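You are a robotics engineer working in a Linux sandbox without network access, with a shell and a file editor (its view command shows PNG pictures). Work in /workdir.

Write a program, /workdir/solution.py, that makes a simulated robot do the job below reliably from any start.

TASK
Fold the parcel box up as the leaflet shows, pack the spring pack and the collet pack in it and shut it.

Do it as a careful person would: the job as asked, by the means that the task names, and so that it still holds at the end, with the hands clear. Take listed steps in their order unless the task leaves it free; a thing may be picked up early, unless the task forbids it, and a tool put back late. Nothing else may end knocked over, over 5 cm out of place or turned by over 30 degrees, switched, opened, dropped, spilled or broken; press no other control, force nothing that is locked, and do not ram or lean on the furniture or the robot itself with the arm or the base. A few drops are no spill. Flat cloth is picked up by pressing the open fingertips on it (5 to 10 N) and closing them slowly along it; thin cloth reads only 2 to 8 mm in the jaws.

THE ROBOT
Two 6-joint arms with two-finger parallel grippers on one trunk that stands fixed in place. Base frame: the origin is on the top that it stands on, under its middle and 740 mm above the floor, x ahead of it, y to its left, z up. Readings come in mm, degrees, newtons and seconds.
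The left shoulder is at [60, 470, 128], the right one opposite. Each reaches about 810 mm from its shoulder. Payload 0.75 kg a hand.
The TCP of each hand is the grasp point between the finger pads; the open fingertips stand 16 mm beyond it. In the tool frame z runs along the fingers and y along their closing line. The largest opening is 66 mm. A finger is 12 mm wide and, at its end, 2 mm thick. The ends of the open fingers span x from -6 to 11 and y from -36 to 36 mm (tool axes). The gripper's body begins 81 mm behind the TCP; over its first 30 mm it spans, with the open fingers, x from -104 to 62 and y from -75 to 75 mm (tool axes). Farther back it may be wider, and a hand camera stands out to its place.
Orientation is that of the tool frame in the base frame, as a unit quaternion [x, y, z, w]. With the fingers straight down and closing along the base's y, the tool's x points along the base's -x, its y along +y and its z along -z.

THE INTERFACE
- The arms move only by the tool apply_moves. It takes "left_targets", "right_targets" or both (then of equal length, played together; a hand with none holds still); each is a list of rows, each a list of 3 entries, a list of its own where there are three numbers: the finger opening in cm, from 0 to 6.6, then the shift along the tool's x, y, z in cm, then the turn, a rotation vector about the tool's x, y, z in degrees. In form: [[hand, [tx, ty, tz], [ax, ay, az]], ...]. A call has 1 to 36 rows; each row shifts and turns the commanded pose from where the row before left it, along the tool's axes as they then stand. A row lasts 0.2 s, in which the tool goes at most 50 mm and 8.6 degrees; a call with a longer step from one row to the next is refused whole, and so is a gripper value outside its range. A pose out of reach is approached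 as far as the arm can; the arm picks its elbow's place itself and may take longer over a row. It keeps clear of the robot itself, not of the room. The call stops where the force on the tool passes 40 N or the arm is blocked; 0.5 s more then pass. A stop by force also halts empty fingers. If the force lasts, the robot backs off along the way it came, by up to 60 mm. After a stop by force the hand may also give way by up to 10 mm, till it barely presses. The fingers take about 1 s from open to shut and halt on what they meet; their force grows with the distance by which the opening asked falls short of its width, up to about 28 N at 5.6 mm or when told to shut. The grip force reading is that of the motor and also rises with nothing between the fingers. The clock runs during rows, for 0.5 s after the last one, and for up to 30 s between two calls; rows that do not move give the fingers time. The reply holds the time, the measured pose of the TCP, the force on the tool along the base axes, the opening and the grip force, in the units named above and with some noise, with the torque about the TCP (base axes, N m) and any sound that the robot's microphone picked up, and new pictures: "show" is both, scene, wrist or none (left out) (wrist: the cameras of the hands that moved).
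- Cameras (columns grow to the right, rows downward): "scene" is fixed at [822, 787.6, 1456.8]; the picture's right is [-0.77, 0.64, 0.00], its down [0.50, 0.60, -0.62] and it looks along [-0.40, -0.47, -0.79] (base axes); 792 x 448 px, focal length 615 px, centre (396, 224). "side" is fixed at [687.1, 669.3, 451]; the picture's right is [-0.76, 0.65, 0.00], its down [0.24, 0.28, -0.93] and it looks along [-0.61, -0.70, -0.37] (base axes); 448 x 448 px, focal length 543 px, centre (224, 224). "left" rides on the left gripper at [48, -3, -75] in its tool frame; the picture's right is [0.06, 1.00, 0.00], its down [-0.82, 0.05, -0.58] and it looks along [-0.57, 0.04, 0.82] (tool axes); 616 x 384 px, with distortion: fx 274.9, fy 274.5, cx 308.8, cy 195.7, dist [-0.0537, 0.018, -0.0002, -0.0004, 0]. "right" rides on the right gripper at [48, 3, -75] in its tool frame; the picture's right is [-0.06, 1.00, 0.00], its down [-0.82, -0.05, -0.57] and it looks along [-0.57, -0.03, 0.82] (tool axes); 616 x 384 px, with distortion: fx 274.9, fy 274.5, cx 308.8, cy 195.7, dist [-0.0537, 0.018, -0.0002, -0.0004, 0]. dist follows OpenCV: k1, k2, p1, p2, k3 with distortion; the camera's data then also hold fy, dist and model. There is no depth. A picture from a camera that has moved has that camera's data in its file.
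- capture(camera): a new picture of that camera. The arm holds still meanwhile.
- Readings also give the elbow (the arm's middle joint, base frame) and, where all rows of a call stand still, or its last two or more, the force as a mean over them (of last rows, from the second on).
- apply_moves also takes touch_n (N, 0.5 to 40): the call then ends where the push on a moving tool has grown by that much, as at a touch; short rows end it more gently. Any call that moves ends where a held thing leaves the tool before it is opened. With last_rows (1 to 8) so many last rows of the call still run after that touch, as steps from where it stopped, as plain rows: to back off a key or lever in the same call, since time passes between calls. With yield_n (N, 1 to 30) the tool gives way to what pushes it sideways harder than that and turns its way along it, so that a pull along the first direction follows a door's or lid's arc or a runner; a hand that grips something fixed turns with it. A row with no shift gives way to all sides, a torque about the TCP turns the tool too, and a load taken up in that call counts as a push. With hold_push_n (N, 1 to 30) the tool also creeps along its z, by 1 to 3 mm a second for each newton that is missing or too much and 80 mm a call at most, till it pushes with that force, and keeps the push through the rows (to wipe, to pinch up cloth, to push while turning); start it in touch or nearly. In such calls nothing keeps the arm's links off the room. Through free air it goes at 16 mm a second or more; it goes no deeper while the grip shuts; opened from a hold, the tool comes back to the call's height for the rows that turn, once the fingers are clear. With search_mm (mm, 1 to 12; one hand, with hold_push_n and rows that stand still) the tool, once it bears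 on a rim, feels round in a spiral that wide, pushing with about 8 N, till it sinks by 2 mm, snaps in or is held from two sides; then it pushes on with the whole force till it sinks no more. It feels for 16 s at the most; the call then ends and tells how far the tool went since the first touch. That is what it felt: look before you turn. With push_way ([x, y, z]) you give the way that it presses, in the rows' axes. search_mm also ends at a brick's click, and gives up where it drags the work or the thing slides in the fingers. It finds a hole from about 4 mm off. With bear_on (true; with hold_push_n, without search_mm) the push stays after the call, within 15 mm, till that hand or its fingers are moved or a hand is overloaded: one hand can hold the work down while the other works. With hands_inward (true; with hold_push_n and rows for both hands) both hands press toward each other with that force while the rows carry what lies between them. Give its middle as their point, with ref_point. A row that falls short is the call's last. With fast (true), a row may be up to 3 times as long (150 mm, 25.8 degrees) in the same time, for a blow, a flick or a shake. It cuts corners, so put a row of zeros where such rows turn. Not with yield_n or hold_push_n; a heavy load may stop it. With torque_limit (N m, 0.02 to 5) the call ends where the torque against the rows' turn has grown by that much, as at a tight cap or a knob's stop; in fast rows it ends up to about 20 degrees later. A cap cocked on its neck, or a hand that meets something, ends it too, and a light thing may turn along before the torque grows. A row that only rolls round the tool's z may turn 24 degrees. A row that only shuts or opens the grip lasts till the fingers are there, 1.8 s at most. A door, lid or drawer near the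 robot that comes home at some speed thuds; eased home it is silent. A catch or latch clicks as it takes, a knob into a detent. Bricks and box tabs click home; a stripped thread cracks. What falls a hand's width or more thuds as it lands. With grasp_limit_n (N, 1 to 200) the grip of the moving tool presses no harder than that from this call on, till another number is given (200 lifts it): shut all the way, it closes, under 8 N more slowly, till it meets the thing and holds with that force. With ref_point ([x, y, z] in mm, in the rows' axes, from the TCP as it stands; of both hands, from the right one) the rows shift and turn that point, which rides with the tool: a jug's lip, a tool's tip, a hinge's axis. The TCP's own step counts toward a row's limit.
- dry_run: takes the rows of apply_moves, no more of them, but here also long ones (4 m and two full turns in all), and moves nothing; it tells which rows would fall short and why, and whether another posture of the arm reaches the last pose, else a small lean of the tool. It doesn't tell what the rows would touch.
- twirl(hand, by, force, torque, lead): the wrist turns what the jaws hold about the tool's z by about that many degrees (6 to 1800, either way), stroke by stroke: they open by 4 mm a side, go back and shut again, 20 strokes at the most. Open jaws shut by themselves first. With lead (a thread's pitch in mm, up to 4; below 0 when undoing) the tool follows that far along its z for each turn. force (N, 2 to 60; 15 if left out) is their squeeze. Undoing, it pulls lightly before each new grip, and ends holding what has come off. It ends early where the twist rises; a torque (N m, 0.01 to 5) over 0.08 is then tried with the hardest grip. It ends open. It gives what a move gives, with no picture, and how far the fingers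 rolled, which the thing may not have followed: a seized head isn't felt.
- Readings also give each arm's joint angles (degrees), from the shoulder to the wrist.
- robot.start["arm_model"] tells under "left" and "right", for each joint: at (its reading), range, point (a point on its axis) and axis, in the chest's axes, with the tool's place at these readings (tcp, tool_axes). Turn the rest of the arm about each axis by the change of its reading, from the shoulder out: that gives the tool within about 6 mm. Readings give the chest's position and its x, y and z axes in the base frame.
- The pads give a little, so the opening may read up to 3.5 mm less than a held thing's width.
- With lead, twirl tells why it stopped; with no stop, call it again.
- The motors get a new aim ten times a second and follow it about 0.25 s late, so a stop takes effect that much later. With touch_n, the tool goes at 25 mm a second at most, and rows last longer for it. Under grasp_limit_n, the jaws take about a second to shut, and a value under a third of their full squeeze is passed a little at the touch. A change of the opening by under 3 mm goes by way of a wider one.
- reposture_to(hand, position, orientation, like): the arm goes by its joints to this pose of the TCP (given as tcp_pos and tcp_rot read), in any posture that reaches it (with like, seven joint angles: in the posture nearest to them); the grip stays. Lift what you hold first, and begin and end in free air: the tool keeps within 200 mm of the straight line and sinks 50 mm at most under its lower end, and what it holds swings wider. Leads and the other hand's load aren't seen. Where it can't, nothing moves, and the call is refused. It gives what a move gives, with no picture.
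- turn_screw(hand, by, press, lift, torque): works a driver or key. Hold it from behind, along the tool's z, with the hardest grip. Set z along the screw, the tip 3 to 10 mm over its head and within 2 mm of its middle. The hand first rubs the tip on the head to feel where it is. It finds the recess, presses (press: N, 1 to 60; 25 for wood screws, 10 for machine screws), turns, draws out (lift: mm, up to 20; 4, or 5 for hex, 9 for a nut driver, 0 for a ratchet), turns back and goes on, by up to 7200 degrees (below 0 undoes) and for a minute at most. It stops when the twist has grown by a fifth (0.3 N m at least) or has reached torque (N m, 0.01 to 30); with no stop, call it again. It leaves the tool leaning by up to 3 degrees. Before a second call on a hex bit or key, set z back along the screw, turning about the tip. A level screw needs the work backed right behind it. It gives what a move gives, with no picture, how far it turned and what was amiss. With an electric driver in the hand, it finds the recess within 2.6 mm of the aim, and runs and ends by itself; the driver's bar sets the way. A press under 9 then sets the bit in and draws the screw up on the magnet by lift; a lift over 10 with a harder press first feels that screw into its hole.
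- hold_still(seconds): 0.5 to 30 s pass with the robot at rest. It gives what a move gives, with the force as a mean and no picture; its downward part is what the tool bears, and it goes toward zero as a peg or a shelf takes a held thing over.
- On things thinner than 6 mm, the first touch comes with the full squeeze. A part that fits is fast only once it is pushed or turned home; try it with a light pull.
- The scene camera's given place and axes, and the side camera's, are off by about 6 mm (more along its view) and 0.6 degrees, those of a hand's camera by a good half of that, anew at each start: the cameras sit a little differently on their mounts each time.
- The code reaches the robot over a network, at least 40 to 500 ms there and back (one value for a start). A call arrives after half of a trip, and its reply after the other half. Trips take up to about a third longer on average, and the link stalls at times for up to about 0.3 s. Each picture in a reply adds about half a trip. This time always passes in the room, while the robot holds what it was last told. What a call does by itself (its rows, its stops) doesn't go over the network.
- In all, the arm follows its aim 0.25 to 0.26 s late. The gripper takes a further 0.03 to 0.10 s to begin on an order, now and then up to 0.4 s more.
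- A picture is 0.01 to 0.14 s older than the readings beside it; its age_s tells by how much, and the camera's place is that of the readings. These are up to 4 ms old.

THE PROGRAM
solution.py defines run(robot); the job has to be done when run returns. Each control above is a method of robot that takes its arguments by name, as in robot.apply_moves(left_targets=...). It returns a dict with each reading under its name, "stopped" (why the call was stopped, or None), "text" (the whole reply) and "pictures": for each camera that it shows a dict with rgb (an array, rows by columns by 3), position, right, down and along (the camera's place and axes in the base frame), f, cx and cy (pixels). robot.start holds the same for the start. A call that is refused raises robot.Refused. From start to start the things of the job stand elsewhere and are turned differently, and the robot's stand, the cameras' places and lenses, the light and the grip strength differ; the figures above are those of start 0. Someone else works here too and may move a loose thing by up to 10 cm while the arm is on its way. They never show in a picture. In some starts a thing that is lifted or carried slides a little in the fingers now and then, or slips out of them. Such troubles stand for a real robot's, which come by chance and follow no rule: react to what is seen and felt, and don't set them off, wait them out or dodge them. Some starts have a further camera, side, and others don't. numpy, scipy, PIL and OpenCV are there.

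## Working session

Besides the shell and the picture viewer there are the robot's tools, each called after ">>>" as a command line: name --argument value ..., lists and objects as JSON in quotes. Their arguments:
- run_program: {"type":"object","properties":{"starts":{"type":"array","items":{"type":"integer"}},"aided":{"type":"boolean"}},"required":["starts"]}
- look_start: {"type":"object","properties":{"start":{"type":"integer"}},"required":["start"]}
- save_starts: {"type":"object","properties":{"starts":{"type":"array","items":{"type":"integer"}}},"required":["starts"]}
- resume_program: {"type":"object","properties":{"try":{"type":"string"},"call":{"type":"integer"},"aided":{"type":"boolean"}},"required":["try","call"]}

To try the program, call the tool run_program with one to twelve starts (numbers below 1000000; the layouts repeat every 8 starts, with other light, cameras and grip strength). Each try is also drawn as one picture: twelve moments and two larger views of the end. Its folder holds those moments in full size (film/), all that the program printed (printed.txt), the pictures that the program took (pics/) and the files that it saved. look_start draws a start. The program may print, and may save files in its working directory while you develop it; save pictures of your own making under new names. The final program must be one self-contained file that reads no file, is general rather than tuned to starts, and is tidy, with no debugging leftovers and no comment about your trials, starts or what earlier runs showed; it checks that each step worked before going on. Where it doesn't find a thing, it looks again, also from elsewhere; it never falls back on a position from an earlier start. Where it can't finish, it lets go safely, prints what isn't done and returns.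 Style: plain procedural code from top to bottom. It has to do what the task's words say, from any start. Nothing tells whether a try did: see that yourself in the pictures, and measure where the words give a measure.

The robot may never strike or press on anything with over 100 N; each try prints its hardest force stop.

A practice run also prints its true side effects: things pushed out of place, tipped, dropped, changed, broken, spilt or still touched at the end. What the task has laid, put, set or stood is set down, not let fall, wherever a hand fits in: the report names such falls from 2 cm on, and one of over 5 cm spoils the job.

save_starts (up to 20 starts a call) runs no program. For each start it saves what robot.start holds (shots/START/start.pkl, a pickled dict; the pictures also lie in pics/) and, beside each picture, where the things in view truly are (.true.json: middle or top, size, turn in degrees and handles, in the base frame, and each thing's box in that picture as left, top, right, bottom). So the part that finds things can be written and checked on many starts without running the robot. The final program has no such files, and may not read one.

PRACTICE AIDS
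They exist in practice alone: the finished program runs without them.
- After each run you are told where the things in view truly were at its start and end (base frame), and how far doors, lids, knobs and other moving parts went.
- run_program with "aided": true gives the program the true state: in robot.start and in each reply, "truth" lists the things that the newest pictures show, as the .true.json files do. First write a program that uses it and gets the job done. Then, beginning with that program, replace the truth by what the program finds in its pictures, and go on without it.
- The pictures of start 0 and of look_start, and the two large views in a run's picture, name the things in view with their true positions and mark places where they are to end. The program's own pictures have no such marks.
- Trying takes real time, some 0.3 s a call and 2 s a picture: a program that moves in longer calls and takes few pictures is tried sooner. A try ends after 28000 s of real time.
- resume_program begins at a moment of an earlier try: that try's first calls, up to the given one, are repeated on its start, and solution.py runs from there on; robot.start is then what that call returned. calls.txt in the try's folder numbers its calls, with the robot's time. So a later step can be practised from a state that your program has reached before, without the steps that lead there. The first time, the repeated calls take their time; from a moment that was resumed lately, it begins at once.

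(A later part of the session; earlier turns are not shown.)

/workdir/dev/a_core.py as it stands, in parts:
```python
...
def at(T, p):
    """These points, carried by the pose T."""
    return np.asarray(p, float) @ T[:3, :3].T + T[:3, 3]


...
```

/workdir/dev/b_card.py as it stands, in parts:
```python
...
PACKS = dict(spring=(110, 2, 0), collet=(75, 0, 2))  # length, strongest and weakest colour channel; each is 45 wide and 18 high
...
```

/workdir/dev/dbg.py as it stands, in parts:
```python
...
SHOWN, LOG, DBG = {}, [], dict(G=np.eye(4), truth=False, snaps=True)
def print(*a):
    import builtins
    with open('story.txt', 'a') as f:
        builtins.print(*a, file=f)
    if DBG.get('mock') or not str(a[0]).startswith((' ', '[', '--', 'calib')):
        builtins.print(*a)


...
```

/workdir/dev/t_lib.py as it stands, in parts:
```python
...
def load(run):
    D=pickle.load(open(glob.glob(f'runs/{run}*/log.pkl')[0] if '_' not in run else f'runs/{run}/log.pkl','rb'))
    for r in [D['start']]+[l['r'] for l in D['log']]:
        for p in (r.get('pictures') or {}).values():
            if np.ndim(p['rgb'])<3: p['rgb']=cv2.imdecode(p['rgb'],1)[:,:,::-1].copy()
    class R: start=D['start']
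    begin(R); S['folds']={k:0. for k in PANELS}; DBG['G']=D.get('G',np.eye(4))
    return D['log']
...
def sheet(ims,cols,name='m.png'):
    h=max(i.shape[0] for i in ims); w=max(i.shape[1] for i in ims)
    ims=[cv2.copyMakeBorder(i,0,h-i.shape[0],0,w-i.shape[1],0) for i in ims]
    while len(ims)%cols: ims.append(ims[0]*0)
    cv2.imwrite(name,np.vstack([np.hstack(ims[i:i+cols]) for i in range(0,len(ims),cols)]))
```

>>> run_program --starts '[75,93,103]' --aided true

```text
start 75: the program ran to its end; ended at 523 s after 206 calls; force stops 0; side effects: spares collets was dropped, not set down; collet pack was let fall 8 cm into its place; picture: runs/085_start75/film.png
truly, at the start (base frame, mm): parcel box middle [211.0, -2.0, 2.0], turned 173.0 degrees; spring pack middle [67.0, 313.0, 9.0], turned -155.0 degrees; parcel box inside top [210.0, -4.0, 3.0], turned 173.0 degrees; collet pack middle [200.0, 322.0, 9.0], turned -144.0 degrees; parcel box left lid wing middle [287.0, -258.0, 2.0], turned to 0.0 degrees (shut 90.0, open 0.0); parcel box lid flap middle [166.0, -354.0, 2.0], turned to 0.0 degrees (shut 90.0, open 0.0); parcel box inner wall middle [234.0, 179.0, 2.0], turned to -0.0 degrees (shut 90.0, open 0.0); parcel box lid middle [180.0, -241.0, 2.0], turned to 0.0 degrees (shut 90.0, open 0.0); parcel box wall top middle [230.0, 150.0, 2.0], turned to -0.0 degrees (shut 90.0, open 0.0); parcel box left back ear middle [312.0, -138.0, 2.0], turned to 0.0 degrees (shut 90.0, open 0.0); parcel box front wall middle [226.0, 120.0, 2.0], turned to -0.0 degrees (shut 90.0, open 0.0); parcel box left front ear middle [343.0, 105.0, 2.0], turned to -0.0 degrees (shut 90.0, open 0.0); parcel box right front ear middle [109.0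, 134.0, 2.0], turned to -0.0 degrees (shut 90.0, open 0.0); parcel box back wall middle [195.0, -124.0, 2.0], turned to -0.0 degrees (shut 90.0, open 0.0); parcel box right lid wing middle [73.0, -231.0, 2.0], turned to 0.0 degrees (shut 90.0, open 0.0)
truly, at the end (base frame, mm): parcel box middle [211.0, -1.0, 2.0], turned 173.0 degrees; spring pack middle [57.0, 385.0, 9.0], turned -173.0 degrees; parcel box inside top [210.0, -3.0, 3.0], turned 173.0 degrees; collet pack middle [99.0, 259.0, 9.0], turned 78.0 degrees; parcel box inner wall middle [233.0, 180.0, 2.0], turned to -0.0 degrees (shut 90.0, open 0.0); parcel box lid middle [181.0, -240.0, 2.0], turned to -0.0 degrees (shut 90.0, open 0.0); parcel box wall top middle [230.0, 151.0, 2.0], turned to -0.0 degrees (shut 90.0, open 0.0); parcel box back wall middle [195.0, -123.0, 2.0], turned to 0.0 degrees (shut 90.0, open 0.0); parcel box front wall middle [226.0, 121.0, 2.0], turned to -0.0 degrees (shut 90.0, open 0.0); parcel box left lid wing middle [288.0, -257.0, 2.0], turned to 0.0 degrees (shut 90.0, open 0.0); parcel box left back ear middle [313.0, -137.0, 2.0], turned to 0.0 degrees (shut 90.0, open 0.0); parcel box left front ear middle [343.0, 106.0, 2.0], turned to 0.0 degrees (shut 90.0, open 0.0); parcel box right lid wing middle [73.0, -231.0, 2.0], turned to -0.0 degrees (shut 90.0, open 0.0); parcel box right back ear middle [78.0, -108.0, 2.0], turned to 0.0 degrees (shut 90.0, open 0.0); parcel box right front ear middle [109.0, 135.0, 2.0], turned to -0.0 degrees (shut 90.0, open 0.0); parcel box lid flap middle [167.0, -353.0, 2.0], turned to 0.0 degrees (shut 90.0, open 0.0)
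truly, parts that move: parcel box left lid wing turns from 90 (shut) to 0 (open) degrees: 0 at the start, 0 to 0 on the way, 0 at the end; parcel box lid flap turns from 90 (shut) to 0 (open) degrees: 0 at the start, 0 to 0 on the way, 0 at the end; parcel box inner wall turns from 90 (shut) to 0 (open) degrees: -0 at the start, -0 to -0 on the way, -0 at the end; parcel box lid turns from 90 (shut) to 0 (open) degrees: 0 at the start, 0 to 0 on the way, -0 at the end; parcel box wall top turns from 90 (shut) to 0 (open) degrees: -0 at the start, -0 to -0 on the way, -0 at the end; parcel box left back ear turns from 90 (shut) to 0 (open) degrees: 0 at the start, 0 to 0 on the way, 0 at the end; parcel box front wall turns from 90 (shut) to 0 (open) degrees: -0 at the start, -0 to -0 on the way, -0 at the end; parcel box left front ear turns from 90 (shut) to 0 (open) degrees: -0 at the start, -0 to -0 on the way, 0 at the end
Trouble with packing the spring pack: the left hand's grip reads 48.7 mm.
Trouble with packing the spring pack: a pose was out of reach.
Trouble with packing the spring pack: a pose was out of reach.
Trouble with packing the spring pack: a pose was out of reach.
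Trouble with packing the spring pack: a pose was out of reach.
STUCK packing the spring pack keeps going wrong

start 93: the program ran to its end; ended at 606 s after 243 calls; force stops 3, the hardest at 50 N; side effects: collet pack was let fall 3 cm into its place; picture: runs/085_start93/film.png
truly, at the start (base frame, mm): parcel box middle [212.0, 14.0, 2.0], turned -169.0 degrees; spring pack middle [4.0, 331.0, 9.0], turned 149.0 degrees; parcel box inside top [212.0, 12.0, 3.0], turned -169.0 degrees; collet pack middle [189.0, 345.0, 9.0], turned -164.0 degrees; parcel box lid flap middle [280.0, -334.0, 2.0], turned to 0.0 degrees (shut 90.0, open 0.0); parcel box left lid wing middle [364.0, -206.0, 2.0], turned to 0.0 degrees (shut 90.0, open 0.0); parcel box lid middle [258.0, -223.0, 2.0], turned to 0.0 degrees (shut 90.0, open 0.0); parcel box right lid wing middle [153.0, -247.0, 2.0], turned to 0.0 degrees (shut 90.0, open 0.0); parcel box left back ear middle [351.0, -84.0, 2.0], turned to 0.0 degrees (shut 90.0, open 0.0); parcel box back wall middle [235.0, -107.0, 2.0], turned to -0.0 degrees (shut 90.0, open 0.0)
truly, at the end (base frame, mm): parcel box middle [211.0, 13.0, 2.0], turned -169.0 degrees; spring pack middle [0.0, 395.0, 9.0], turned 167.0 degrees; parcel box inside top [212.0, 12.0, 3.0], turned -169.0 degrees; collet pack middle [46.0, 324.0, 18.0], turned 94.0 degrees; parcel box inner wall middle [176.0, 193.0, 2.0], turned to -0.0 degrees (shut 90.0, open 0.0); parcel box wall top middle [182.0, 164.0, 2.0], turned to -0.0 degrees (shut 90.0, open 0.0); parcel box lid middle [258.0, -223.0, 2.0], turned to -0.0 degrees (shut 90.0, open 0.0); parcel box back wall middle [235.0, -108.0, 2.0], turned to 0.0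 degrees (shut 90.0, open 0.0); parcel box front wall middle [188.0, 134.0, 2.0], turned to 0.1 degrees (shut 90.0, open 0.0); parcel box left lid wing middle [364.0, -206.0, 2.0], turned to 0.0 degrees (shut 90.0, open 0.0); parcel box left front ear middle [304.0, 156.0, 2.0], turned to -0.0 degrees (shut 90.0, open 0.0); parcel box left back ear middle [351.0, -84.0, 2.0], turned to 0.0 degrees (shut 90.0, open 0.0); parcel box right lid wing middle [152.0, -248.0, 2.0], turned to -0.0 degrees (shut 90.0, open 0.0); parcel box right back ear middle [119.0, -129.0, 2.0], turned to 0.0 degrees (shut 90.0, open 0.0); parcel box right front ear middle [72.0, 111.0, 2.0], turned to 0.0 degrees (shut 90.0, open 0.0); parcel box lid flap middle [279.0, -335.0, 2.0], turned to 0.0 degrees (shut 90.0, open 0.0)
truly, parts that move: parcel box lid flap turns from 90 (shut) to 0 (open) degrees: 0 at the start, 0 to 0 on the way, 0 at the end; parcel box left lid wing turns from 90 (shut) to 0 (open) degrees: 0 at the start, 0 to 0 on the way, 0 at the end; parcel box lid turns from 90 (shut) to 0 (open) degrees: 0 at the start, 0 to 0 on the way, -0 at the end; parcel box right lid wing turns from 90 (shut) to 0 (open) degrees: 0 at the start, 0 to 0 on the way, -0 at the end; parcel box left back ear turns from 90 (shut) to 0 (open) degrees: 0 at the start, 0 to 0 on the way, 0 at the end; parcel box back wall turns from 90 (shut) to 0 (open) degrees: -0 at the start, -0 to -0 on the way, 0 at the end; parcel box inner wall turns from 90 (shut) to 0 (open) degrees: -0 at the start, -0 to -0 on the way, -0 at the end; parcel box wall top turns from 90 (shut) to 0 (open) degrees: -0 at the start, -0 to -0 on the way, -0 at the end
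Trouble with packing the spring pack: stopped in row 10 (left hand): the held thing left the tool; the commanded pose is now the measured one.
ASTRAY left (np.float64(6.7266516507930145), np.float64(1.063202713114561))
Trouble with packing the spring pack: stopped in row 5 (left hand): the force on the tool passed its limit at 40 N (the readings are from after the stop); the commanded pose is now the measured one.
Trouble with packing the spring pack: stopped in row 4 (left hand): the force on the tool passed its limit at 50 N (the readings are from after the stop); the commanded pose is now the measured one.
Trouble with packing the spring pack: the left hand cannot reach its place.
Trouble with packing the spring pack: stopped in row 4 (left hand): the force on the tool passed its limit at 45 N (the readings are from after the stop); the commanded pose is now the measured one.
STUCK packing the spring pack keeps going wrong

start 103: the program ran to its end; ended at 1394 s after 535 calls; force stops 0; side effects: spares springs was dropped, not set down; spring pack was let fall 8 cm into its place; picture: runs/085_start103/film.png
truly, at the start (base frame, mm): parcel box middle [158.0, 7.0, 2.0], turned -3.0 degrees; spring pack middle [270.0, -292.0, 9.0], turned -15.0 degrees; parcel box inside top [158.0, 8.0, 3.0], turned -3.0 degrees; collet pack middle [35.0, -340.0, 9.0], turned 22.0 degrees; parcel box lid flap middle [173.0, 361.0, 2.0], turned to 0.0 degrees (shut 90.0, open 0.0); parcel box right lid wing middle [276.0, 246.0, 2.0], turned to 0.0 degrees (shut 90.0, open 0.0); parcel box lid middle [168.0, 248.0, 2.0], turned to 0.0 degrees (shut 90.0, open 0.0); parcel box right back ear middle [281.0, 124.0, 2.0], turned to 0.0 degrees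 (shut 90.0, open 0.0); parcel box left lid wing middle [61.0, 256.0, 2.0], turned to 0.0 degrees (shut 90.0, open 0.0)
truly, at the end (base frame, mm): parcel box middle [266.0, -280.0, 2.0], turned 8.0 degrees; spring pack middle [283.0, -417.0, 12.0], turned 9.0 degrees; parcel box inside top [266.0, -278.0, 3.0], turned 8.0 degrees; collet pack middle [36.0, -389.0, 9.0], turned -6.0 degrees; parcel box lid middle [231.0, -41.0, 2.0], turned to -0.0 degrees (shut 90.0, open 0.0); parcel box right lid wing middle [337.0, -22.0, 2.0], turned to 0.2 degrees (shut 90.0, open 0.0); parcel box back wall middle [248.0, -158.0, 2.0], turned to 0.0 degrees (shut 90.0, open 0.0); parcel box inner wall middle [293.0, -461.0, 2.0], turned to 0.3 degrees (shut 90.0, open 0.0); parcel box wall top middle [289.0, -431.0, 2.0], turned to -0.2 degrees (shut 90.0, open 0.0); parcel box left lid wing middle [124.0, -54.0, 2.0], turned to 0.0 degrees (shut 90.0, open 0.0); parcel box lid flap middle [214.0, 71.0, 2.0], turned to 0.0 degrees (shut 90.0, open 0.0); parcel box front wall middle [284.0, -402.0, 2.0], turned to 0.0 degrees (shut 90.0, open 0.0); parcel box right back ear middle [365.0, -141.0, 2.0], turned to 0.3 degrees (shut 90.0, open 0.0); leaflet middle [484.0, -22.0, 133.0], turned -86.0 degrees; parcel box left back ear middle [132.0, -176.0, 2.0], turned to 0.2 degrees (shut 90.0, open 0.0); parcel box right front ear middle [401.0, -384.0, 2.0], turned to 0.1 degrees (shut 90.0, open 0.0)
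truly, parts that move: parcel box lid flap turns from 90 (shut) to 0 (open) degrees: 0 at the start, 0 to 0 on the way, 0 at the end; parcel box right lid wing turns from 90 (shut) to 0 (open) degrees: 0 at the start, 0 to 0.2 on the way, 0.2 at the end; parcel box lid turns from 90 (shut) to 0 (open) degrees: 0 at the start, 0 to 0 on the way, -0 at the end; parcel box right back ear turns from 90 (shut) to 0 (open) degrees: 0 at the start, 0 to 0.4 on the way, 0.3 at the end; parcel box left lid wing turns from 90 (shut) to 0 (open) degrees: 0 at the start, 0 to 0 on the way, 0 at the end; parcel box inner wall turns from 90 (shut) to 0 (open) degrees: -0 at the start, -0 to 0.4 on the way, 0.3 at the end; parcel box back wall turns from 90 (shut) to 0 (open) degrees: -0 at the start, -0 to -0 on the way, 0 at the end; parcel box wall top turns from 90 (shut) to 0 (open) degrees: -0 at the start, -0.2 to 0.1 on the way, -0.2 at the end
Trouble with packing the collet pack: the collet pack does not come clear.
ASTRAY right (np.float64(6.432693045662972), np.float64(0.17396915256217013))
Trouble with packing the collet pack: the collet pack does not come clear.
Trouble with packing the collet pack: the right hand cannot reach its place.
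Trouble with packing the collet pack: the spring pack does not come clear.
Trouble with packing the collet pack: the left hand cannot reach its place.
Trouble with drawing the hands back: the left hand cannot reach its place.
While letting go: the left hand cannot reach its place.
STUCK packing the collet pack keeps going wrong
```

```bash
cd /workdir; for s in 75 93 103; do echo == $s; cat runs/085_start$s/story.txt | cut -c1-150 | grep -v "clear 0.0"; done
```

```text
== 75
calibrated 7 [202.7  -2.4] [-0.3  0.3  0.3  0.9  1.9  0.5] [-1.  -0.4 -0.3  2.4  3.3 -1.9]
[11] t=46 look q0.57 [203.3  -2.2] err[0.5 0.2 0. ] moved[0. 0. 0.] |
  [16] spring clear 0.19 [ 58.3 311.6   0. ] 25 (array([ 59.1, 312.8,   9. ]), -155.0, 0)
  [18] spring clear 1.06 [ 58.3 311.6   0. ] 25 (array([ 59.1, 312.8,   9. ]), -155.0, 0)
-- 14 packing the spring pack 22
  [27] spring clear 0.87 [ 47.6 384.6   0. ] 5 (array([ 49.2, 384.8,   9. ]), -173.0, 0)
  [32] collet clear 0.89 [191.7 323.4   0. ] 35 (array([192.2, 321.6,   9. ]), -144.0, 0)
[39] t=123 look q0.57 [203.4  -2.5] err[ 0.7  0.  -0. ] moved[-0.5 -0.2 -0. ] |
  [44] collet clear 1.18 [207.1 310.6   0. ] 35 (array([208.1, 310.6,   9. ]), -144.0, 0)
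  [46] collet clear 1.31 [207.1 310.6   0. ] 35 (array([208.1, 310.6,   9. ]), -144.0, 0)
      l at[-17.8 327.5   3.5] off[-0.8 -0.5 -0. ] F[1.  1.1 6.5] g44.1
  [53] above [-0.8  0.   0.1] 
  [55] drawn [-0.8 -0.1  0.1] 
      l at[-178.1  299.    10.4] off[-0.2 -0.1 -0.6] F[-1.7  6.1 -1.2] g44.1
[64] t=183 look q0.56 [203.2  -3.1] err[0.5 0.1 0. ] moved[-0.6 -0.7 -0. ] |
  [69] spring clear 0.91 [ 49.2 383.4   0. ] 7 (array([ 49.2, 384.8,   9. ]), -173.0, 0)
  [71] collet clear 1.30 [200.3 -36.6   3. ] 172 (array([199.7, -37.4,  12. ]), 172.0, 0)
  [73] collet clear 1.25 [200.3 -36.6   3. ] 172 (array([199.7, -37.4,  12. ]), 172.0, 0)
      l at[ 26.1 -34.2   3.4] off[-0.5 -0.5 -3.2] F[-6.   9.3  1. ] g44.3
  [80] above [-0.9  1.6  0.1] 
  [82] drawn [-0.8  1.5  0.1] 
      l at[-176.7  298.7    9.6] off[-0.7 -0.  -1.4] F[-1.6  5.5 -1.5] g48.7
Trouble with packing the spring pack: the left hand's grip reads 48.7 mm.
    in fill_box:1332 put_pack:1319 put_pack:1321 carry_pack:1295 draw_from_base:1273 check_grip:770
[93] t=245 look q0.56 [203.2  -1.3] err[0.4 0.2 0.1] moved[-0.7  1.6  0. ] |
  [98] spring clear 0.88 [ 47.5 383.4   0. ] 7 (array([ 49.2, 384.8,   9. ]), -173.0, 0)
  [98] collet clear 1.42 [ 71.9 285.8   0. ] 78 (array([ 73.1, 286.8,   9. ]), 78.0, 0)
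  [104] collet clear 1.34 [ 73.  285.4   0. ] 78 (array([ 73.1, 286.8,   9. ]), 78.0, 0)
[111] t=296 look q0.56 [203.2  -1.5] err[ 0.5 -0.   0.1] moved[-0.4 -0.2 -0.1] |
  [117] collet clear 1.24 [ 91.  258.3   0. ] 78 (array([ 91.1, 258.7,   9. ]), 78.0, 0)
  [119] collet clear 1.76 [ 89.5 257.4   0. ] 78 (array([ 91.1, 258.7,   9. ]), 78.0, 0)
 STOP None ["left hand out of reach, approached as far as the arm can: row 6 (row 6: the arm would meet the robot's body; short by 4.0 mm and 1.0 degr
Trouble with packing the spring pack: a pose was out of reach.
    in fill_box:1332 put_pack:1319 put_pack:1321 carry_pack:1286 move:293 play:252
[131] t=343 look q0.56 [203.1  -1.7] err[ 0.5 -0.2  0.1] moved[-0.5  0.  -0.1] |
  [136] spring clear 0.93 [ 47.3 383.7   0. ] 5 (array([ 49.2, 384.8,   9. ]), -173.0, 0)
  [136] collet clear 1.06 [ 89.8 257.8   0. ] 78 (array([ 91.1, 258.7,   9. ]), 78.0, 0)
  [142] collet clear 1.34 [ 91.  257.7   0. ] 78 (array([ 91.1, 258.7,   9. ]), 78.0, 0)
  [144] collet clear 1.90 [ 89.8 258.    0. ] 78 (array([ 91.1, 258.7,   9. ]), 78.0, 0)
 STOP None ["left hand out of reach, approached as far as the arm can: row 6 (row 6: the arm would meet the robot's body; short by 4.0 mm and 1.0 degr
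Trouble with packing the spring pack: a pose was out of reach.
    in fill_box:1332 put_pack:1319 put_pack:1321 carry_pack:1286 move:293 play:252
[156] t=403 look q0.57 [203.1  -1.7] err[ 0.4 -0.2  0.1] moved[-0.5  0.2 -0.1] |
  [161] spring clear 0.94 [ 47.6 383.7   0. ] 5 (array([ 49.2, 384.8,   9. ]), -173.0, 0)
  [161] collet clear 1.02 [ 90.1 257.8   0. ] 78 (array([ 91.1, 258.7,   9. ]), 78.0, 0)
  [167] collet clear 1.30 [ 90.9 257.7   0. ] 78 (array([ 91.1, 258.7,   9. ]), 78.0, 0)
  [169] collet clear 1.79 [ 89.7 258.    0. ] 78 (array([ 91.1, 258.7,   9. ]), 78.0, 0)
 STOP None ["left hand out of reach, approached as far as the arm can: row 6 (row 6: the arm would meet the robot's body; short by 6.0 mm and 2.0 degr
Trouble with packing the spring pack: a pose was out of reach.
    in fill_box:1332 put_pack:1319 put_pack:1321 carry_pack:1286 move:293 play:252
[181] t=464 look q0.56 [203.2  -1.8] err[ 0.5 -0.3  0.1] moved[-0.4  0.2 -0.1] |
  [186] spring clear 0.93 [ 47.5 383.4   0. ] 5 (array([ 49.2, 384.8,   9. ]), -173.0, 0)
  [186] collet clear 0.98 [ 90.  257.5   0. ] 78 (array([ 91.1, 258.7,   9. ]), 78.0, 0)
  [192] collet clear 1.27 [ 91.  257.4   0. ] 78 (array([ 91.1, 258.7,   9. ]), 78.0, 0)
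  [194] collet clear 1.98 [ 89.8 257.7   0. ] 78 (array([ 91.1, 258.7,   9. ]), 78.0, 0)
 STOP None ["left hand out of reach, approached as far as the arm can: row 6 (row 6: the arm would meet the robot's body; short by 6.0 mm and 2.0 degr
Trouble with packing the spring pack: a pose was out of reach.
    in fill_box:1332 put_pack:1319 put_pack:1321 carry_pack:1286 move:293 play:252
[206] t=523 look q0.57 [203.   -1.4] err[0.3 0.  0.1] moved[-0.5  0.3 -0.1] |
STUCK packing the spring pack keeps going wrong
== 93
calibrated 7 [206.1  11.4] [-0.1  0.6  0.   0.5  1.3 -0.7] [ 0.6  0.   0.5 -2.2  0.7 -3.9]
[11] t=45 look q0.48 [206.1  11.7] err[ 0.1  0.3 -0. ] moved[-0.  0.  0.] |
  [16] spring clear 0.90 [ -1.7 329.    0. ] 150 (array([ -1.8, 328.2,   9. ]), 149.0, 0)
-- 14 packing the spring pack 20
  [25] spring clear 1.07 [ -5.3 391.5   0. ] 168 (array([ -4.8, 391.2,   9. ]), 167.0, 0)
  [30] collet clear 1.26 [183.4 342.8   0. ] 15 (array([183.2, 342.4,   9. ]), -164.0, 0)
[37] t=111 look q0.48 [206.5  11.4] err[ 0.4 -0.1  0. ] moved[-0.1 -0.3  0. ] |
  [42] collet clear 1.22 [212.4 314.4   0. ] 18 (array([212.2, 313.4,   9. ]), -164.0, 0)
  [44] collet clear 1.46 [212.8 313.2   0. ] 15 (array([212.2, 313.4,   9. ]), -164.0, 0)
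      l at[ 88.6 295.5   2.3] off[-0.6 -1.1 -1.2] F[ 0.  -0.3  6.2] g44.1
  [51] above [-0.5  0.  -0.1] 
  [53] drawn [-0.4  0.1 -0. ] 
      l at[-96.6 336.8  11.5] off[ 0.2 -2.1  0.5] F[ 0.3  5.7 -0.7] g44.3
[62] t=171 look q0.49 [206.4  11.5] err[ 0.3  0.  -0. ] moved[-0.4  0.1 -0. ] |
  [67] spring clear 1.09 [ -6.3 392.    0. ] 168 (array([ -4.8, 391.2,   9. ]), 167.0, 0)
  [69] collet clear 1.52 [202.4 -25.9   3. ] 12 (array([202.5, -26.6,  12. ]), -168.0, 0)
  [71] collet clear 1.48 [201.2 -26.1   3. ] 12 (array([202.5, -26.6,  12. ]), -168.0, 0)
      l at[ 13.1 -36.2   7.1] off[ 0.2 -0.9  0.6] F[ 1.7 -2.1  7. ] g44.2
 STOP stopped in row 10 (left hand): the held thing left the tool; the commanded pose is now the measured one []
Trouble with packing the spring pack: stopped in row 10 (left hand): the held thing left the tool; the commanded pose is now the measured one.
    in fill_box:1332 put_pack:1319 put_pack:1321 carry_pack:1294 move:293 play:252
ASTRAY left (np.float64(6.7266516507930145), np.float64(1.063202713114561))
[85] t=221 look q0.49 [205.9  11.9] err[ 0.2  0.2 -0. ] moved[-0.6  0.3  0.1] |
  [90] spring clear 1.21 [ -5.4 392.1   0. ] 168 (array([ -4.8, 391.2,   9. ]), 167.0, 0)
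  [95] collet clear 1.39 [243.7  -6.    3. ] 18 (array([243.5,  -6.6,  12. ]), -163.0, 0)
  [97] collet clear 1.60 [242.5  -6.4   3. ] 18 (array([243.5,  -6.6,  12. ]), -163.0, 0)
      l at[ 56.6 -22.1   5.5] off[-0.8  0.1 -1. ] F[-1.9  5.6  3.3] g44.2
  [104] above [-0.2 -0.4  0.1] 
  [106] drawn [-0.2 -0.5 -0. ] 
      l at[-96.9 338.9  11. ] off[-0.6  0.7  0. ] F[1.  6.9 0.2] g44.9
[115] t=296 look q0.49 [206.4  10.9] err[0.7 0.4 0. ] moved[-0.4 -1.5 -0. ] |
  [120] spring clear 1.18 [ -5.9 392.7   0. ] 168 (array([ -4.8, 391.2,   9. ]), 167.0, 0)
  [122] collet clear 1.43 [206.7 -24.3   3. ] 12 (array([206.5, -24.6,  12. ]), -168.0, 0)
  [124] collet clear 1.60 [206.7 -24.3   3. ] 12 (array([206.5, -24.6,  12. ]), -168.0, 0)
      l at[ 19.4 -33.3   6.1] off[ 0.6  0.7 -0.4] F[-1.5  5.6  3.5] g44.0
 STOP stopped in row 5 (left hand): the force on the tool passed its limit at 40 N (the readings are from after the stop); the commanded pose is now t
Trouble with packing the spring pack: stopped in row 5 (left hand): the force on the tool passed its limit at 40 N (the readings are from after the st
    in fill_box:1332 put_pack:1319 put_pack:1321 carry_pack:1295 draw_from_base:1268 move:293 play:252
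[140] t=351 look q0.49 [206.2  10.8] err[ 0.4 -0.  -0.1] moved[-0.6 -0.1  0. ] |
  [151] spring clear 0.99 [ -5.1 392.3   0. ] 168 (array([ -4.8, 391.2,   9. ]), 167.0, 0)
  [151] collet clear 1.11 [ 37.5 320.3   0. ] 88 (array([ 36.2, 321.3,  18. ]), 89.0, 14)
  [157] collet clear 0.37 [ 36.9 322.9   0. ] 88 (array([ 36.2, 321.3,  18. ]), 89.0, 14)
  [157] spring clear 0.89 [ -5.3 392.4   0. ] 168 (array([ -4.8, 391.2,   9. ]), 167.0, 0)
 STOP stopped in row 4 (left hand): the force on the tool passed its limit at 50 N (the readings are from after the stop); the commanded pose is now t
Trouble with packing the spring pack: stopped in row 4 (left hand): the force on the tool passed its limit at 50 N (the readings are from after the st
    in fill_box:1332 put_pack:1319 put_pack:1323 draw_pack:1252 hold_down:760 move:293 play:252
[170] t=428 look q0.49 [206.  11.] err[ 0.2  0.2 -0.1] moved[-0.4  0.   0.1] |
  [181] spring clear 1.05 [ -6.8 392.    0. ] 168 (array([ -4.8, 392.2,   9. ]), 167.0, 0)
  [181] collet clear 1.09 [ 41.4 320.    0. ] 92 (array([ 40.2, 320.3,  18. ]), 94.0, 14)
  [187] collet clear 0.26 [ 39.8 322.8   0. ] 88 (array([ 40.2, 320.3,  18. ]), 94.0, 14)
  [189] collet clear 0.28 [ 38.9 329.1   0. ] 95 (array([ 40.2, 320.3,  18. ]), 94.0, 14)
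  [195] collet clear 0.24 [ 39.7 323.2   0. ] 92 (array([ 40.2, 320.3,  18. ]), 94.0, 14)
  [197] collet clear 0.28 [ 38.9 329.1   0. ] 95 (array([ 40.2, 320.3,  18. ]), 94.0, 14)
  [199] collet clear 0.27 [ 39.7 329.4   0. ] 95 (array([ 40.2, 320.3,  18. ]), 94.0, 14)
Trouble with packing the spring pack: the left hand cannot reach its place.
    in fill_box:1332 put_pack:1319 put_pack:1314 find_pack:1214 inspect_pack:1191 hover:749 move:278 solve:310
[213] t=534 look q0.49 [205.8  10.9] err[ 0.   0.1 -0. ] moved[-0.2 -0.2  0.1] |
  [224] spring clear 1.02 [ -6.8 392.9   0. ] 168 (array([ -4.8, 392.2,   9. ]), 167.0, 0)
  [224] collet clear 1.10 [ 41.4 320.    0. ] 92 (array([ 40.2, 320.3,  18. ]), 94.0, 14)
  [230] collet clear 0.36 [ 40.1 322.4   0. ] 90 (array([ 40.2, 320.3,  18. ]), 94.0, 14)
  [230] spring clear 1.24 [ -5.8 392.7   0. ] 168 (array([ -4.8, 392.2,   9. ]), 167.0, 0)
 STOP stopped in row 4 (left hand): the force on the tool passed its limit at 45 N (the readings are from after the stop); the commanded pose is now t
Trouble with packing the spring pack: stopped in row 4 (left hand): the force on the tool passed its limit at 45 N (the readings are from after the st
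    in fill_box:1332 put_pack:1319 put_pack:1323 draw_pack:1252 hold_down:760 move:293 play:252
[243] t=606 look q0.49 [206.4  11. ] err[ 0.7  0.1 -0. ] moved[-0.  -0.1  0. ] |
STUCK packing the spring pack keeps going wrong
== 103
calibrated 7 [155.4   9.5] [ 0.6 -0.5  0.4 -2.1  0.3  1.3] [-0.9  0.4 -0.3  2.8  1.2  4.1]
[11] t=48 look q0.72 [155.6   9.5] err[ 0.3 -0.1 -0.1] moved[-0.1  0.1  0.1] |
  [16] collet clear 0.92 [  31.3 -336.8    0. ] 20 (array([  32.9, -337.4,    9. ]), 22.0, 0)
-- 14 packing the spring pack 20
  [25] spring clear 0.90 [ 267.1 -289.3    0. ] 165 (array([ 267.8, -289.2,    9. ]), -15.0, 0)
  [27] spring clear 1.05 [ 267.1 -289.3    0. ] 165 (array([ 267.8, -289.2,    9. ]), -15.0, 0)
      r at[126.8 294.2   2.3] off[-0.8  0.  -0.7] F[-2.2  2.7  4.6] g44.0
  [37] spring clear 1.00 [155.8  42.5   3. ] 178 (array([156.7,  42.7,  12. ]), -3.0, 0)
[39] t=121 look q0.72 [155.5   9.3] err[ 0.2  0.  -0.1] moved[-0.3  0.1  0.1] |
-- 15 packing the collet pack 39
  [44] collet clear 0.40 [  33.  -384.1    0. ] 175 (array([  33.9, -386.4,    9. ]), -6.0, 0)
  [46] spring clear 1.02 [155.8  42.5   3. ] 178 (array([156.7,  42.7,  12. ]), -3.0, 0)
  [48] spring clear 1.09 [155.8  42.5   3. ] 178 (array([156.7,  42.7,  12. ]), -3.0, 0)
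      r at[  7.2 -33.    5.3] off[ 0.7  0.1 -1.2] F[-2.4  7.5  1.8] g44.4
  [55] above [-0.1 -0.1  0. ] 
  [57] drawn [-0.2 -0.   0.1] 
      r at[-91.3 328.1  12.4] off[-0.2 -1.8  1.4] F[-0.6  5.9 -0.5] g44.3
[66] t=193 look q0.71 [162.1  10. ] err[ 0.4  0.1 -0. ] moved[ 6.1 -1.  -0.2] |
  [71] collet clear 0.28 [  31.7 -385.1    0. ] 178 (array([  33.9, -386.4,    9. ]), -6.0, 0)
  [73] spring clear 0.88 [152.1  46.3   3. ] 178 (array([153.7,  46.7,  12. ]), -3.0, 0)
  [75] spring clear 1.10 [152.1  46.3   3. ] 178 (array([153.7,  46.7,  12. ]), -3.0, 0)
      r at[ -2.9 -36.7   7.6] off[ 0.8 -0.9  1.1] F[-2.5  7.7  3.1] g43.8
  [82] above [-0.4  0.1  0.1] 
  [84] drawn [-0.4 -0.1  0. ] 
      r at[-84.2 337.1  13.9] off[-1.  -2.7  2.9] F[-1.5  7.9  6.7] g43.8
[93] t=264 look q0.71 [171.2  10.7] err[ 0.2  0.4 -0. ] moved[ 8.9 -1.4 -0.3] |
  [98] collet clear 0.43 [  33.2 -384.2    0. ] 175 (array([  33.9, -386.4,    9. ]), -6.0, 0)
  [100] spring clear 1.01 [163.6  46.7   3. ] 178 (array([164.7,  46.7,  12. ]), -2.0, 0)
  [102] spring clear 1.11 [163.6  46.7   3. ] 178 (array([164.7,  46.7,  12. ]), -2.0, 0)
      r at[ -1.6 -36.3   9. ] off[-0.5 -0.6  2.4] F[-0.8  2.9  5.3] g44.2
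  [109] above [-0.3 -0.3 -0.2] 
  [111] drawn [-0.5 -0.3 -0.3] 
      r at[-110.7  328.4   14.1] off[-1.3 -2.6  3.1] F[-2.1  7.8  5.1] g44.6
[120] t=336 look q0.72 [178.9  10.6] err[ 0.2  0.4 -0.1] moved[ 7.5 -0.7 -0.3] |
  [125] collet clear 0.43 [  32.9 -385.5    0. ] 178 (array([  33.9, -386.4,    9. ]), -6.0, 0)
  [127] spring clear 0.90 [168.7  47.6   3. ] 178 (array([169.7,  47.7,  12. ]), -2.0, 0)
  [129] spring clear 1.07 [168.7  47.6   3. ] 178 (array([169.7,  47.7,  12. ]), -2.0, 0)
      r at[ -4.1 -36.5   7.7] off[-0.6 -0.   1.2] F[-1.4  3.4  3.9] g44.4
  [136] above [-0.  -0.5  0. ] 
  [138] drawn [-0.2 -0.4  0.1] 
      r at[-120.6  329.6   14.6] off[-1.1 -2.2  3.6] F[-0.7  7.3  3.8] g44.2
[147] t=405 look q0.72 [189.   11.5] err[ 0.3 -0.1  0.2] moved[ 9.7 -1.1 -0.5] |
  [158] collet clear 0.50 [  32.3 -384.8    0. ] 175 (array([  33.9, -386.4,    9. ]), -6.0, 0)
  [160] spring clear 0.87 [177.4  47.4   3. ] 0 (array([177.7,  47.7,  12. ]), -1.0, 0)
  [162] spring clear 1.08 [176.1  47.4   3. ] 178 (array([177.7,  47.7,  12. ]), -1.0, 0)
      r at[ -6.  -35.4   8.2] off[0.1 0.  1.7] F[-1.   4.8  4. ] g43.9
  [169] above [-0.1  0.1 -0.2] 
  [171] drawn [-0.3  0.1 -0.1] 
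      r at[-132.9  329.3   13.9] off[-0.8 -2.3  2.9] F[-1.   8.4  3.8] g44.4
[180] t=495 look q0.72 [197.3  11.8] err[0.3 0.2 0.3] moved[ 8.  -0.7 -0.5] |
Trouble with packing the collet pack: the collet pack does not come clear.
    in fill_box:1332 put_pack:1325
[190] t=512 look q0.72 [197.3  11.8] err[0.3 0.2 0.3] moved[-0.3 -0.2 -0.3] |
  [201] collet clear 0.54 [  32.1 -384.     0. ] 172 (array([  33.9, -386.4,    9. ]), -6.0, 0)
  [203] spring clear 0.85 [187.4  48.4   3. ] 178 (array([188.7,  48.7,  12. ]), -1.0, 0)
  [205] spring clear 1.06 [187.4  48.4   3. ] 0 (array([188.7,  48.7,  12. ]), -1.0, 0)
      r at[ -2.3 -36.8   7.2] off[ 0.6 -0.3  0.7] F[-2.6  6.6  1.6] g44.0
  [212] above [-0.2 -0.3 -0.3] 
  [214] drawn [-0.4 -0.3 -0.3] 
      r at[-141.7  327.7   13.8] off[-0.1 -3.2  2.8] F[-0.2  5.4 -1.6] g44.4
[223] t=601 look q0.72 [202.7  12.8] err[ 0.4 -0.   0.2] moved[ 5.  -1.  -0.3] |
  [234] collet clear 0.53 [  33.3 -384.2    0. ] 172 (array([  33.9, -386.4,    9. ]), -6.0, 0)
  [236] spring clear 0.85 [195.5  48.6   3. ] 0 (array([195.7,  48.7,  12. ]), -1.0, 0)
  [238] spring clear 0.91 [194.3  48.6   3. ] 0 (array([195.7,  48.7,  12. ]), -1.0, 0)
      r at[  0.2 -36.6   7.4] off[ 1.6 -0.8  0.9] F[-2.4  7.7  2.5] g44.1
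  [245] above [-0.3 -0.3 -0.2] 
  [247] drawn [-0.5 -0.3 -0.2] 
      r at[-145.1  329.3   13.4] off[ 1.2 -2.5  2.4] F[-0.5  6.6 -1.5] g44.1
[256] t=687 look q0.72 [210.7  13.9] err[ 0.1 -0.1  0.1] moved[ 7.9 -1.1 -0.5] |
  [267] collet clear 0.52 [  33.3 -384.2    0. ] 172 (array([  33.9, -386.4,    9. ]), -6.0, 0)
ASTRAY right (np.float64(6.432693045662972), np.float64(0.17396915256217013))
  [269] spring clear 0.84 [200.8  49.5   3. ] 0 (array([201.7,  49.7,  12. ]), -1.0, 0)
  [271] spring clear 1.07 [200.8  49.5   3. ] 0 (array([201.7,  49.7,  12. ]), -1.0, 0)
      r at[ -3.1 -34.7   5.5] off[-0.4  0.9 -1. ] F[ 0.4 -1.5  6.2] g44.2
  [278] above [-0.1  0.4 -0.2] 
  [280] drawn [-0.3  0.4 -0.1] 
      r at[-157.5  333.6   13. ] off[-1.2  1.5  2. ] F[-0.9  7.9  3.5] g44.2
[289] t=776 look q0.72 [220.4  14.3] err[ 0.1  0.1 -0.2] moved[ 9.6 -0.7 -0.4] |
  [300] collet clear 0.46 [  32.3 -384.8    0. ] 175 (array([  33.9, -386.4,    9. ]), -6.0, 0)
  [302] spring clear 0.92 [211.1  48.1   3. ] 0 (array([211.7,  48.7,  12. ]), -1.0, 0)
  [304] spring clear 1.07 [209.9  48.1   3. ] 0 (array([211.7,  48.7,  12. ]), -1.0, 0)
      r at[ -2.8 -32.2   5.7] off[ 0.1  1.5 -0.9] F[-2.9  7.2  4.5] g44.0
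  [311] above [-0.1 -0.   0.2] 
  [313] drawn [-0.2 -0.   0.1] 
      r at[-171.6  331.8   12.8] off[-1.1  0.2  1.8] F[-1.5  7.1  3.6] g44.1
[322] t=864 look q0.71 [229.   15.7] err[0.3 0.  0.2] moved[ 8.2 -1.4 -1.3] |
  [333] collet clear 0.38 [  32.5 -385.6    0. ] 178 (array([  33.9, -386.4,    9. ]), -6.0, 0)
  [335] spring clear 0.88 [219.2  49.8   3. ] 0 (array([220.7,  50.7,  12. ]), 0.0, 0)
  [337] spring clear 1.04 [219.2  49.8   3. ] 0 (array([220.7,  50.7,  12. ]), 0.0, 0)
      r at[ -0.1 -33.6   6.3] off[ 1.3  0.5 -0.2] F[ 0.4 -0.3  6.7] g44.2
  [344] above [-0.1  0.4 -0.1] 
  [346] drawn [-0.3  0.3 -0.2] 
      r at[-184.7  329.4   13.4] off[ 0.7 -0.8  2.4] F[-1.3  7.8  4.4] g44.3
[355] t=953 look q0.69 [235.5  17.3] err[ 0.2 -0.2 -0.2] moved[ 6.4 -1.2 -0.5] |
Trouble with packing the collet pack: the collet pack does not come clear.
    in fill_box:1332 put_pack:1325
[365] t=970 look q0.69 [235.5  17.1] err[ 0.2  0.  -0.2] moved[-0.2  0.2  0.2] |
  [376] collet clear 0.38 [  32.3 -384.8    0. ] 175 (array([  33.9, -386.4,    9. ]), -6.0, 0)
  [378] spring clear 0.89 [225.9  51.2   3. ] 0 (array([226.7,  51.7,  12. ]), 1.0, 0)
  [380] spring clear 1.01 [224.7  52.5   3. ] 0 (array([226.7,  51.7,  12. ]), 1.0, 0)
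      r at[ -1.3 -33.8   4.3] off[ 0.8  1.7 -2.2] F[-5.6 11.3  1.1] g44.1
  [387] above [-0.4  0.5  0. ] 
  [389] drawn [-0.6  0.7  0.1] 
      r at[-195.5  327.6   12.5] off[ 0.4 -0.8  1.5] F[-1.1  7.   3.3] g44.4
Trouble with packing the collet pack: the right hand cannot reach its place.
    in fill_box:1332 put_pack:1319 put_pack:1321 carry_pack:1298 move:290
[401] t=1068 look q0.70 [235.4  16.5] err[-0.3 -0.1 -0.1] moved[ 0.1  0.7 -0.1] |
  [406] spring clear 0.87 [ 235.8 -120.6    0. ] 2 (array([ 235.8, -120.3,   12. ]), 3.0, 0)
[413] t=1098 look q0.72 [235.4 -18.1] err[ 0.   0.5 -0.2] moved[-1.1 34.   0.4] |
  [418] spring clear 0.88 [ 235.9 -155.5    0. ] 2 (array([ 235.8, -154.3,   12. ]), 3.0, 0)
[425] t=1129 look q0.72 [235.5 -52. ] err[ 0.1  0.4 -0. ] moved[-1.  33.5  0.2] |
  [430] spring clear 0.89 [ 236.  -189.6    0. ] 2 (array([ 234.8, -188.3,   12. ]), 2.0, 0)
[437] t=1160 look q0.72 [235.5 -85.4] err[0.1 0.5 0.1] moved[-1.  32.9  0. ] |
  [442] spring clear 0.91 [ 234.4 -223.4    0. ] 2 (array([ 234.8, -222.3,   12. ]), 2.0, 0)
[449] t=1191 look q0.72 [ 234.7 -119.6] err[-0.1  0.6 -0.1] moved[-1.6 33.5  0.2] |
  [454] spring clear 0.90 [ 234.  -257.5    0. ] 2 (array([ 233.8, -256.3,   12. ]), 2.0, 0)
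[461] t=1223 look q0.73 [ 233.8 -154.1] err[ 0.   0.6 -0. ] moved[-1.7 34.   0.1] |
Trouble with packing the collet pack: the spring pack does not come clear.
    in fill_box:1332 put_pack:1325
[471] t=1240 look q0.72 [ 233.5 -153.5] err[-0.3 -0.  -0. ] moved[-0.  -0.6  0. ] |
  [476] spring clear 0.90 [ 233.4 -291.     0. ] 2 (array([ 232.8, -290.3,   12. ]), 2.0, 0)
[483] t=1272 look q0.72 [ 234.1 -187.6] err[-0.7  0.6  0. ] moved[ 0.6 33.4  0. ] |
  [488] spring clear 0.94 [ 233.6 -325.1    0. ] 2 (array([ 233.9, -324.3,   12. ]), 2.0, 0)
[495] t=1304 look q0.70 [ 248.3 -220. ] err[-0.6  0.4  0.1] moved[14.  32.3 -1.2] |
  [500] spring clear 0.91 [ 251.1 -357.     0. ] 2 (array([ 250.9, -356.2,   12. ]), 3.0, 0)
[507] t=1335 look q0.71 [ 254.8 -251.9] err[-0.4  0.6  0. ] moved[ 5.6 31.4 -3.4] |
  [512] spring clear 0.92 [ 264.8 -390.1    0. ] 7 (array([ 264.9, -388.2,   12. ]), 7.0, 0)
[519] t=1366 look q0.69 [ 264.2 -278. ] err[ 0.2  0.8 -0.1] moved[ 6.5 26.2 -2.7] |
Trouble with packing the collet pack: the left hand cannot reach its place.
    in fill_box:1332 put_pack:1314 find_pack:1213 likely_places:1203 go_to_rest:1462 hover:749 move:278 solve:310
Trouble with drawing the hands back: the left hand cannot reach its place.
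    in go_to_rest:1462 hover:749 move:278 solve:310
While letting go: the left hand cannot reach its place.
[535] t=1394 look q0.67 [ 263.8 -278.1] err[-0.2  0.8 -0.1] moved[-0.2 -0.8  0.1] |
STUCK packing the collet pack keeps going wrong
```

```bash
cd /workdir; cat > dev/t_85.py <<'E'
import sys; sys.path.insert(0,'dev')
from t_lib import *
ims=[]
for run,h,rng in (('085_start75','left',range(46,58)),('085_start93','left',range(44,56)),('085_start103','right',range(48,60))):
    L=load(run)
    for i in rng:
        l=L[i]; r=l['r']; th={t['name']:t for t in r.get('truth') or []}
        T=l[h]['true']
        print(i,l['tag'],'nose',at(T,[55,0,46]).round(1),'tip',at(T,[3,0,16]).round(),r.get(h+'_wrist_force'),r.get(h+'_grip_width'),*[(n[:3],at(DBG['G'],th[n+' pack']['centre']).round(),th[n+' pack']['yaw'],th[n+' pack']['tilt']) for n in PACKS if n+' pack' in th and l['tag']])
        if l['tag'] in('above','drawn') and h=='left':
            ims.append(cv2.resize(r['pictures']['scene']['rgb'][170:330,400:660,::-1],None,fx=2.4,fy=2.4,interpolation=cv2.INTER_CUBIC))
sheet(ims,2)
E
python3 dev/t_85.py; grep -v "clear" runs/083_start2/story.txt | cut -c1-200
```

```text
46  nose [174.6 288.7  21. ] tip [224. 323.  26.] [-5.7, 1.0, -0.4] 60.1
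47  nose [176.  288.9  -0.2] tip [225. 323.   5.] [1.9, -0.2, 3.5] 60.1
48  nose [175.7 288.9  -0.3] tip [225. 323.   5.] [1.1, 1.0, 6.5] 44.1
49  nose [182.1 137.1  78.5] tip [241. 129.  84.] [-4.2, 7.1, -1.1] 44.1
50  nose [ 57.4 338.8  73.7] tip [ 58. 281.  89.] [1.1, -6.4, -0.5] 44.1
51  nose [ 51.1 363.9  28.1] tip [ 51. 307.  47.] [6.7, -27.5, 5.9] 44.1
52 above nose [ 51.1 363.9  28.1] tip [ 51. 307.  47.] None None ('spr', array([ 49., 385.,   9.]), -173.0, 0) ('col', array([ 52., 329.,  55.]), 90.0, 8)
53  nose [ 64.3 316.6  10.4] tip [ 64. 259.  26.] [-0.9, 6.3, -1.2] 44.1
54 drawn nose [ 64.3 316.6  10.4] tip [ 64. 259.  26.] None None ('spr', array([ 49., 385.,   9.]), -173.0, 0) ('col', array([ 64., 277.,  40.]), 90.0, 25)
55  nose [ 64.8 317.8  73.8] tip [ 65. 260.  89.] [0.4, -1.1, -6.1] 44.1
56  nose [183.6 135.7  76. ] tip [243. 128.  81.] [-6.3, 7.4, -2.1] 44.1
57  nose [163.1 -30.6  76.8] tip [222. -38.  82.] [-7.3, 13.5, -3.3] 44.1
44  nose [176.2 302.9  21.6] tip [234. 318.  27.] [-6.8, 2.6, -0.6] 60.3
45  nose [177.2 302.   -0.6] tip [235. 318.   5.] [1.0, -1.5, 4.2] 60.3
46  nose [176.4 302.   -1.5] tip [234. 318.   4.] [0.1, -0.3, 6.2] 44.1
47  nose [142.6 137.2  76.7] tip [201. 149.  82.] [-4.3, 6.7, -1.5] 44.1
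48  nose [ 41.  349.   74.6] tip [ 41. 291.  90.] [-0.5, -7.3, -3.3] 44.1
49  nose [ 38.8 370.   26.9] tip [ 36. 313.  47.] [9.4, -37.4, -5.2] 44.3
50 above nose [ 38.8 370.   26.9] tip [ 36. 313.  47.] None None ('spr', array([ -5., 391.,   9.]), 167.0, 0) ('col', array([ 37., 328.,  60.]), 86.0, 24)
51  nose [ 47.  323.4  11.5] tip [ 47. 265.  27.] [-0.8, 5.7, -0.7] 44.3
52 drawn nose [ 47.  323.4  11.5] tip [ 47. 265.  27.] None None ('spr', array([ -5., 391.,   9.]), 167.0, 0) ('col', array([ 47., 271.,  45.]), 88.0, 54)
53  nose [ 47.3 325.7  76.4] tip [ 47. 268.  92.] [0.5, 0.3, -6.4] 44.3
54  nose [145.2 137.3  77.3] tip [204. 149.  82.] [-5.7, 6.0, -1.4] 44.3
55  nose [176.1 -28.   78.6] tip [235. -17.  84.] [-6.1, 12.5, -4.1] 44.3
48  nose [101.4  45.8  26.2] tip [161.  43.  31.] [-4.0, -11.6, -0.2] 60.1
49  nose [101.8  45.5   4.4] tip [162.  43.  10.] [0.7, 1.4, 2.4] 60.1
50  nose [101.7  44.9   1.3] tip [161.  42.   7.] [-2.7, -7.4, 1.8] 44.4
51  nose [  94.1 -122.2   78.7] tip [ 154. -125.   84.] [4.5, 7.9, -1.3] 44.4
52  nose [  43.1 -339.    75.9] tip [  43. -281.   91.] [-0.1, 7.0, -2.9] 44.4
53  nose [  36.8 -363.9   29. ] tip [  35. -307.   49.] [3.2, 31.8, 2.1] 44.3
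54 above nose [  36.8 -363.9   29. ] tip [  35. -307.   49.] None None ('spr', array([  37., -310.,   55.]), 93.0, 11) ('col', array([  34., -386.,    9.]), -6.0, 0)
55  nose [  49.8 -314.4   12.4] tip [  50. -257.   28.] [-0.9, -5.9, -0.5] 44.3
56 drawn nose [  49.8 -314.4   12.4] tip [  50. -257.   28.] None None ('spr', array([  51., -256.,   35.]), 91.0, 30) ('col', array([  34., -386.,    9.]), -6.0, 0)
57  nose [  50.5 -315.2   75.3] tip [  50. -257.   91.] [-0.5, 0.0, -5.8] 44.3
58  nose [  94.8 -121.5   79.3] tip [ 155. -124.   85.] [-2.6, -3.0, 0.5] 44.3
59  nose [102.   45.8  78.2] tip [162.  43.  83.] [-4.6, -12.8, -2.4] 44.3
calibrated 7 [191.  -5.] [-0.4  0.2 -0.  -0.4  0.8  2. ] [-0.1 -0.3  0.1  1.4 -1.   2.5]
[11] t=43 look q0.60 [191.5  -5.1] err[ 0.6 -0.1 -0. ] moved[ 0.  0. -0.] |
 shoulder [ 59.9 470.4  80.2]
   lifted ('spr', array([ 41.3, 239.9,   9. ]), -176.0, 0) ('col', array([195.9, 308.7,  68. ]), -153.0, 0) [0.3, 0.7, -6.8] 44.1
   above ('spr', array([ 41.3, 239.9,   9. ]), -176.0, 0) ('col', array([ 86.4, 212.1,  38. ]), 125.0, 6) [-0.8, -1.3, 2.6] 44.1
   press16 ('spr', array([ 41.3, 239.9,   9. ]), -176.0, 0) ('col', array([ 86.4, 211.1,  30. ]), 125.0, 5) [1.1, -0.8, 8.4] 44.1
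      l at[-100.6  191.3   28. ] off[-0.6 -0.9  1.8] F[ 1.1 -0.7  8.4] g44.1
   dragged ('spr', array([ 46.3, 233.9,   9. ]), -177.0, 0) ('col', array([ 93.5, 203.2,  30. ]), 125.0, 4) [-3.2, 7.1, -0.2] 44.1
      l at[-92.4 182.6  26.8] off[ 0.1 -0.2  0.6] F[-3.6  6.9 -0.2] g44.1
   press13 ('spr', array([ 46.3, 233.9,   9. ]), -177.0, 0) ('col', array([ 86.4, 211.1,  29. ]), 125.0, 3) [1.3, -1.7, 9.0] 44.1
      l at[-100.   191.3   25.7] off[-0.  -0.9  2.5] F[ 1.4 -1.6  9. ] g44.1
   dragged ('spr', array([ 51.3, 227.9,   9. ]), -178.0, 0) ('col', array([ 92.5, 203.2,  28. ]), 126.0, 2) [-4.7, 7.5, 2.2] 44.1
      l at[-93.3 183.5  24.4] off[-0.9  0.7  1.2] F[-5.1  7.2  2.2] g44.1
   beside ('spr', array([ 51.3, 227.9,   9. ]), -178.0, 0) ('col', array([127.5, 203.4,  28. ]), 94.0, 2) [0.3, -1.6, 7.7] 44.1
      l at[-70.9 179.7  24.1] off[ 0.2 -0.1  2.9] F[ 0.4 -1.6  7.7] g44.1
   push16 ('spr', array([ 39.4, 225.9,   9. ]), -177.0, 0) ('col', array([114.5, 202.3,  27. ]), 94.0, 0) [3.8, -6.9, 2.6] 44.1
   push26 ('spr', array([ 30.4, 223.8,   9. ]), -176.0, 0) ('col', array([102.5, 201.2,  27. ]), 94.0, 0) [1.3, -6.3, -1.9] 44.1
   push36 ('spr', array([ 30.4, 223.8,   9. ]), -176.0, 0) ('col', array([ 92.5, 200.2,  27. ]), 95.0, 1) [2.5, -7.6, -2.1] 44.1
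   push46 ('spr', array([ 30.4, 223.8,   9. ]), -176.0, 0) ('col', array([ 82.5, 199.1,  27. ]), 95.0, 1) [1.2, -7.8, -2.5] 44.1
```

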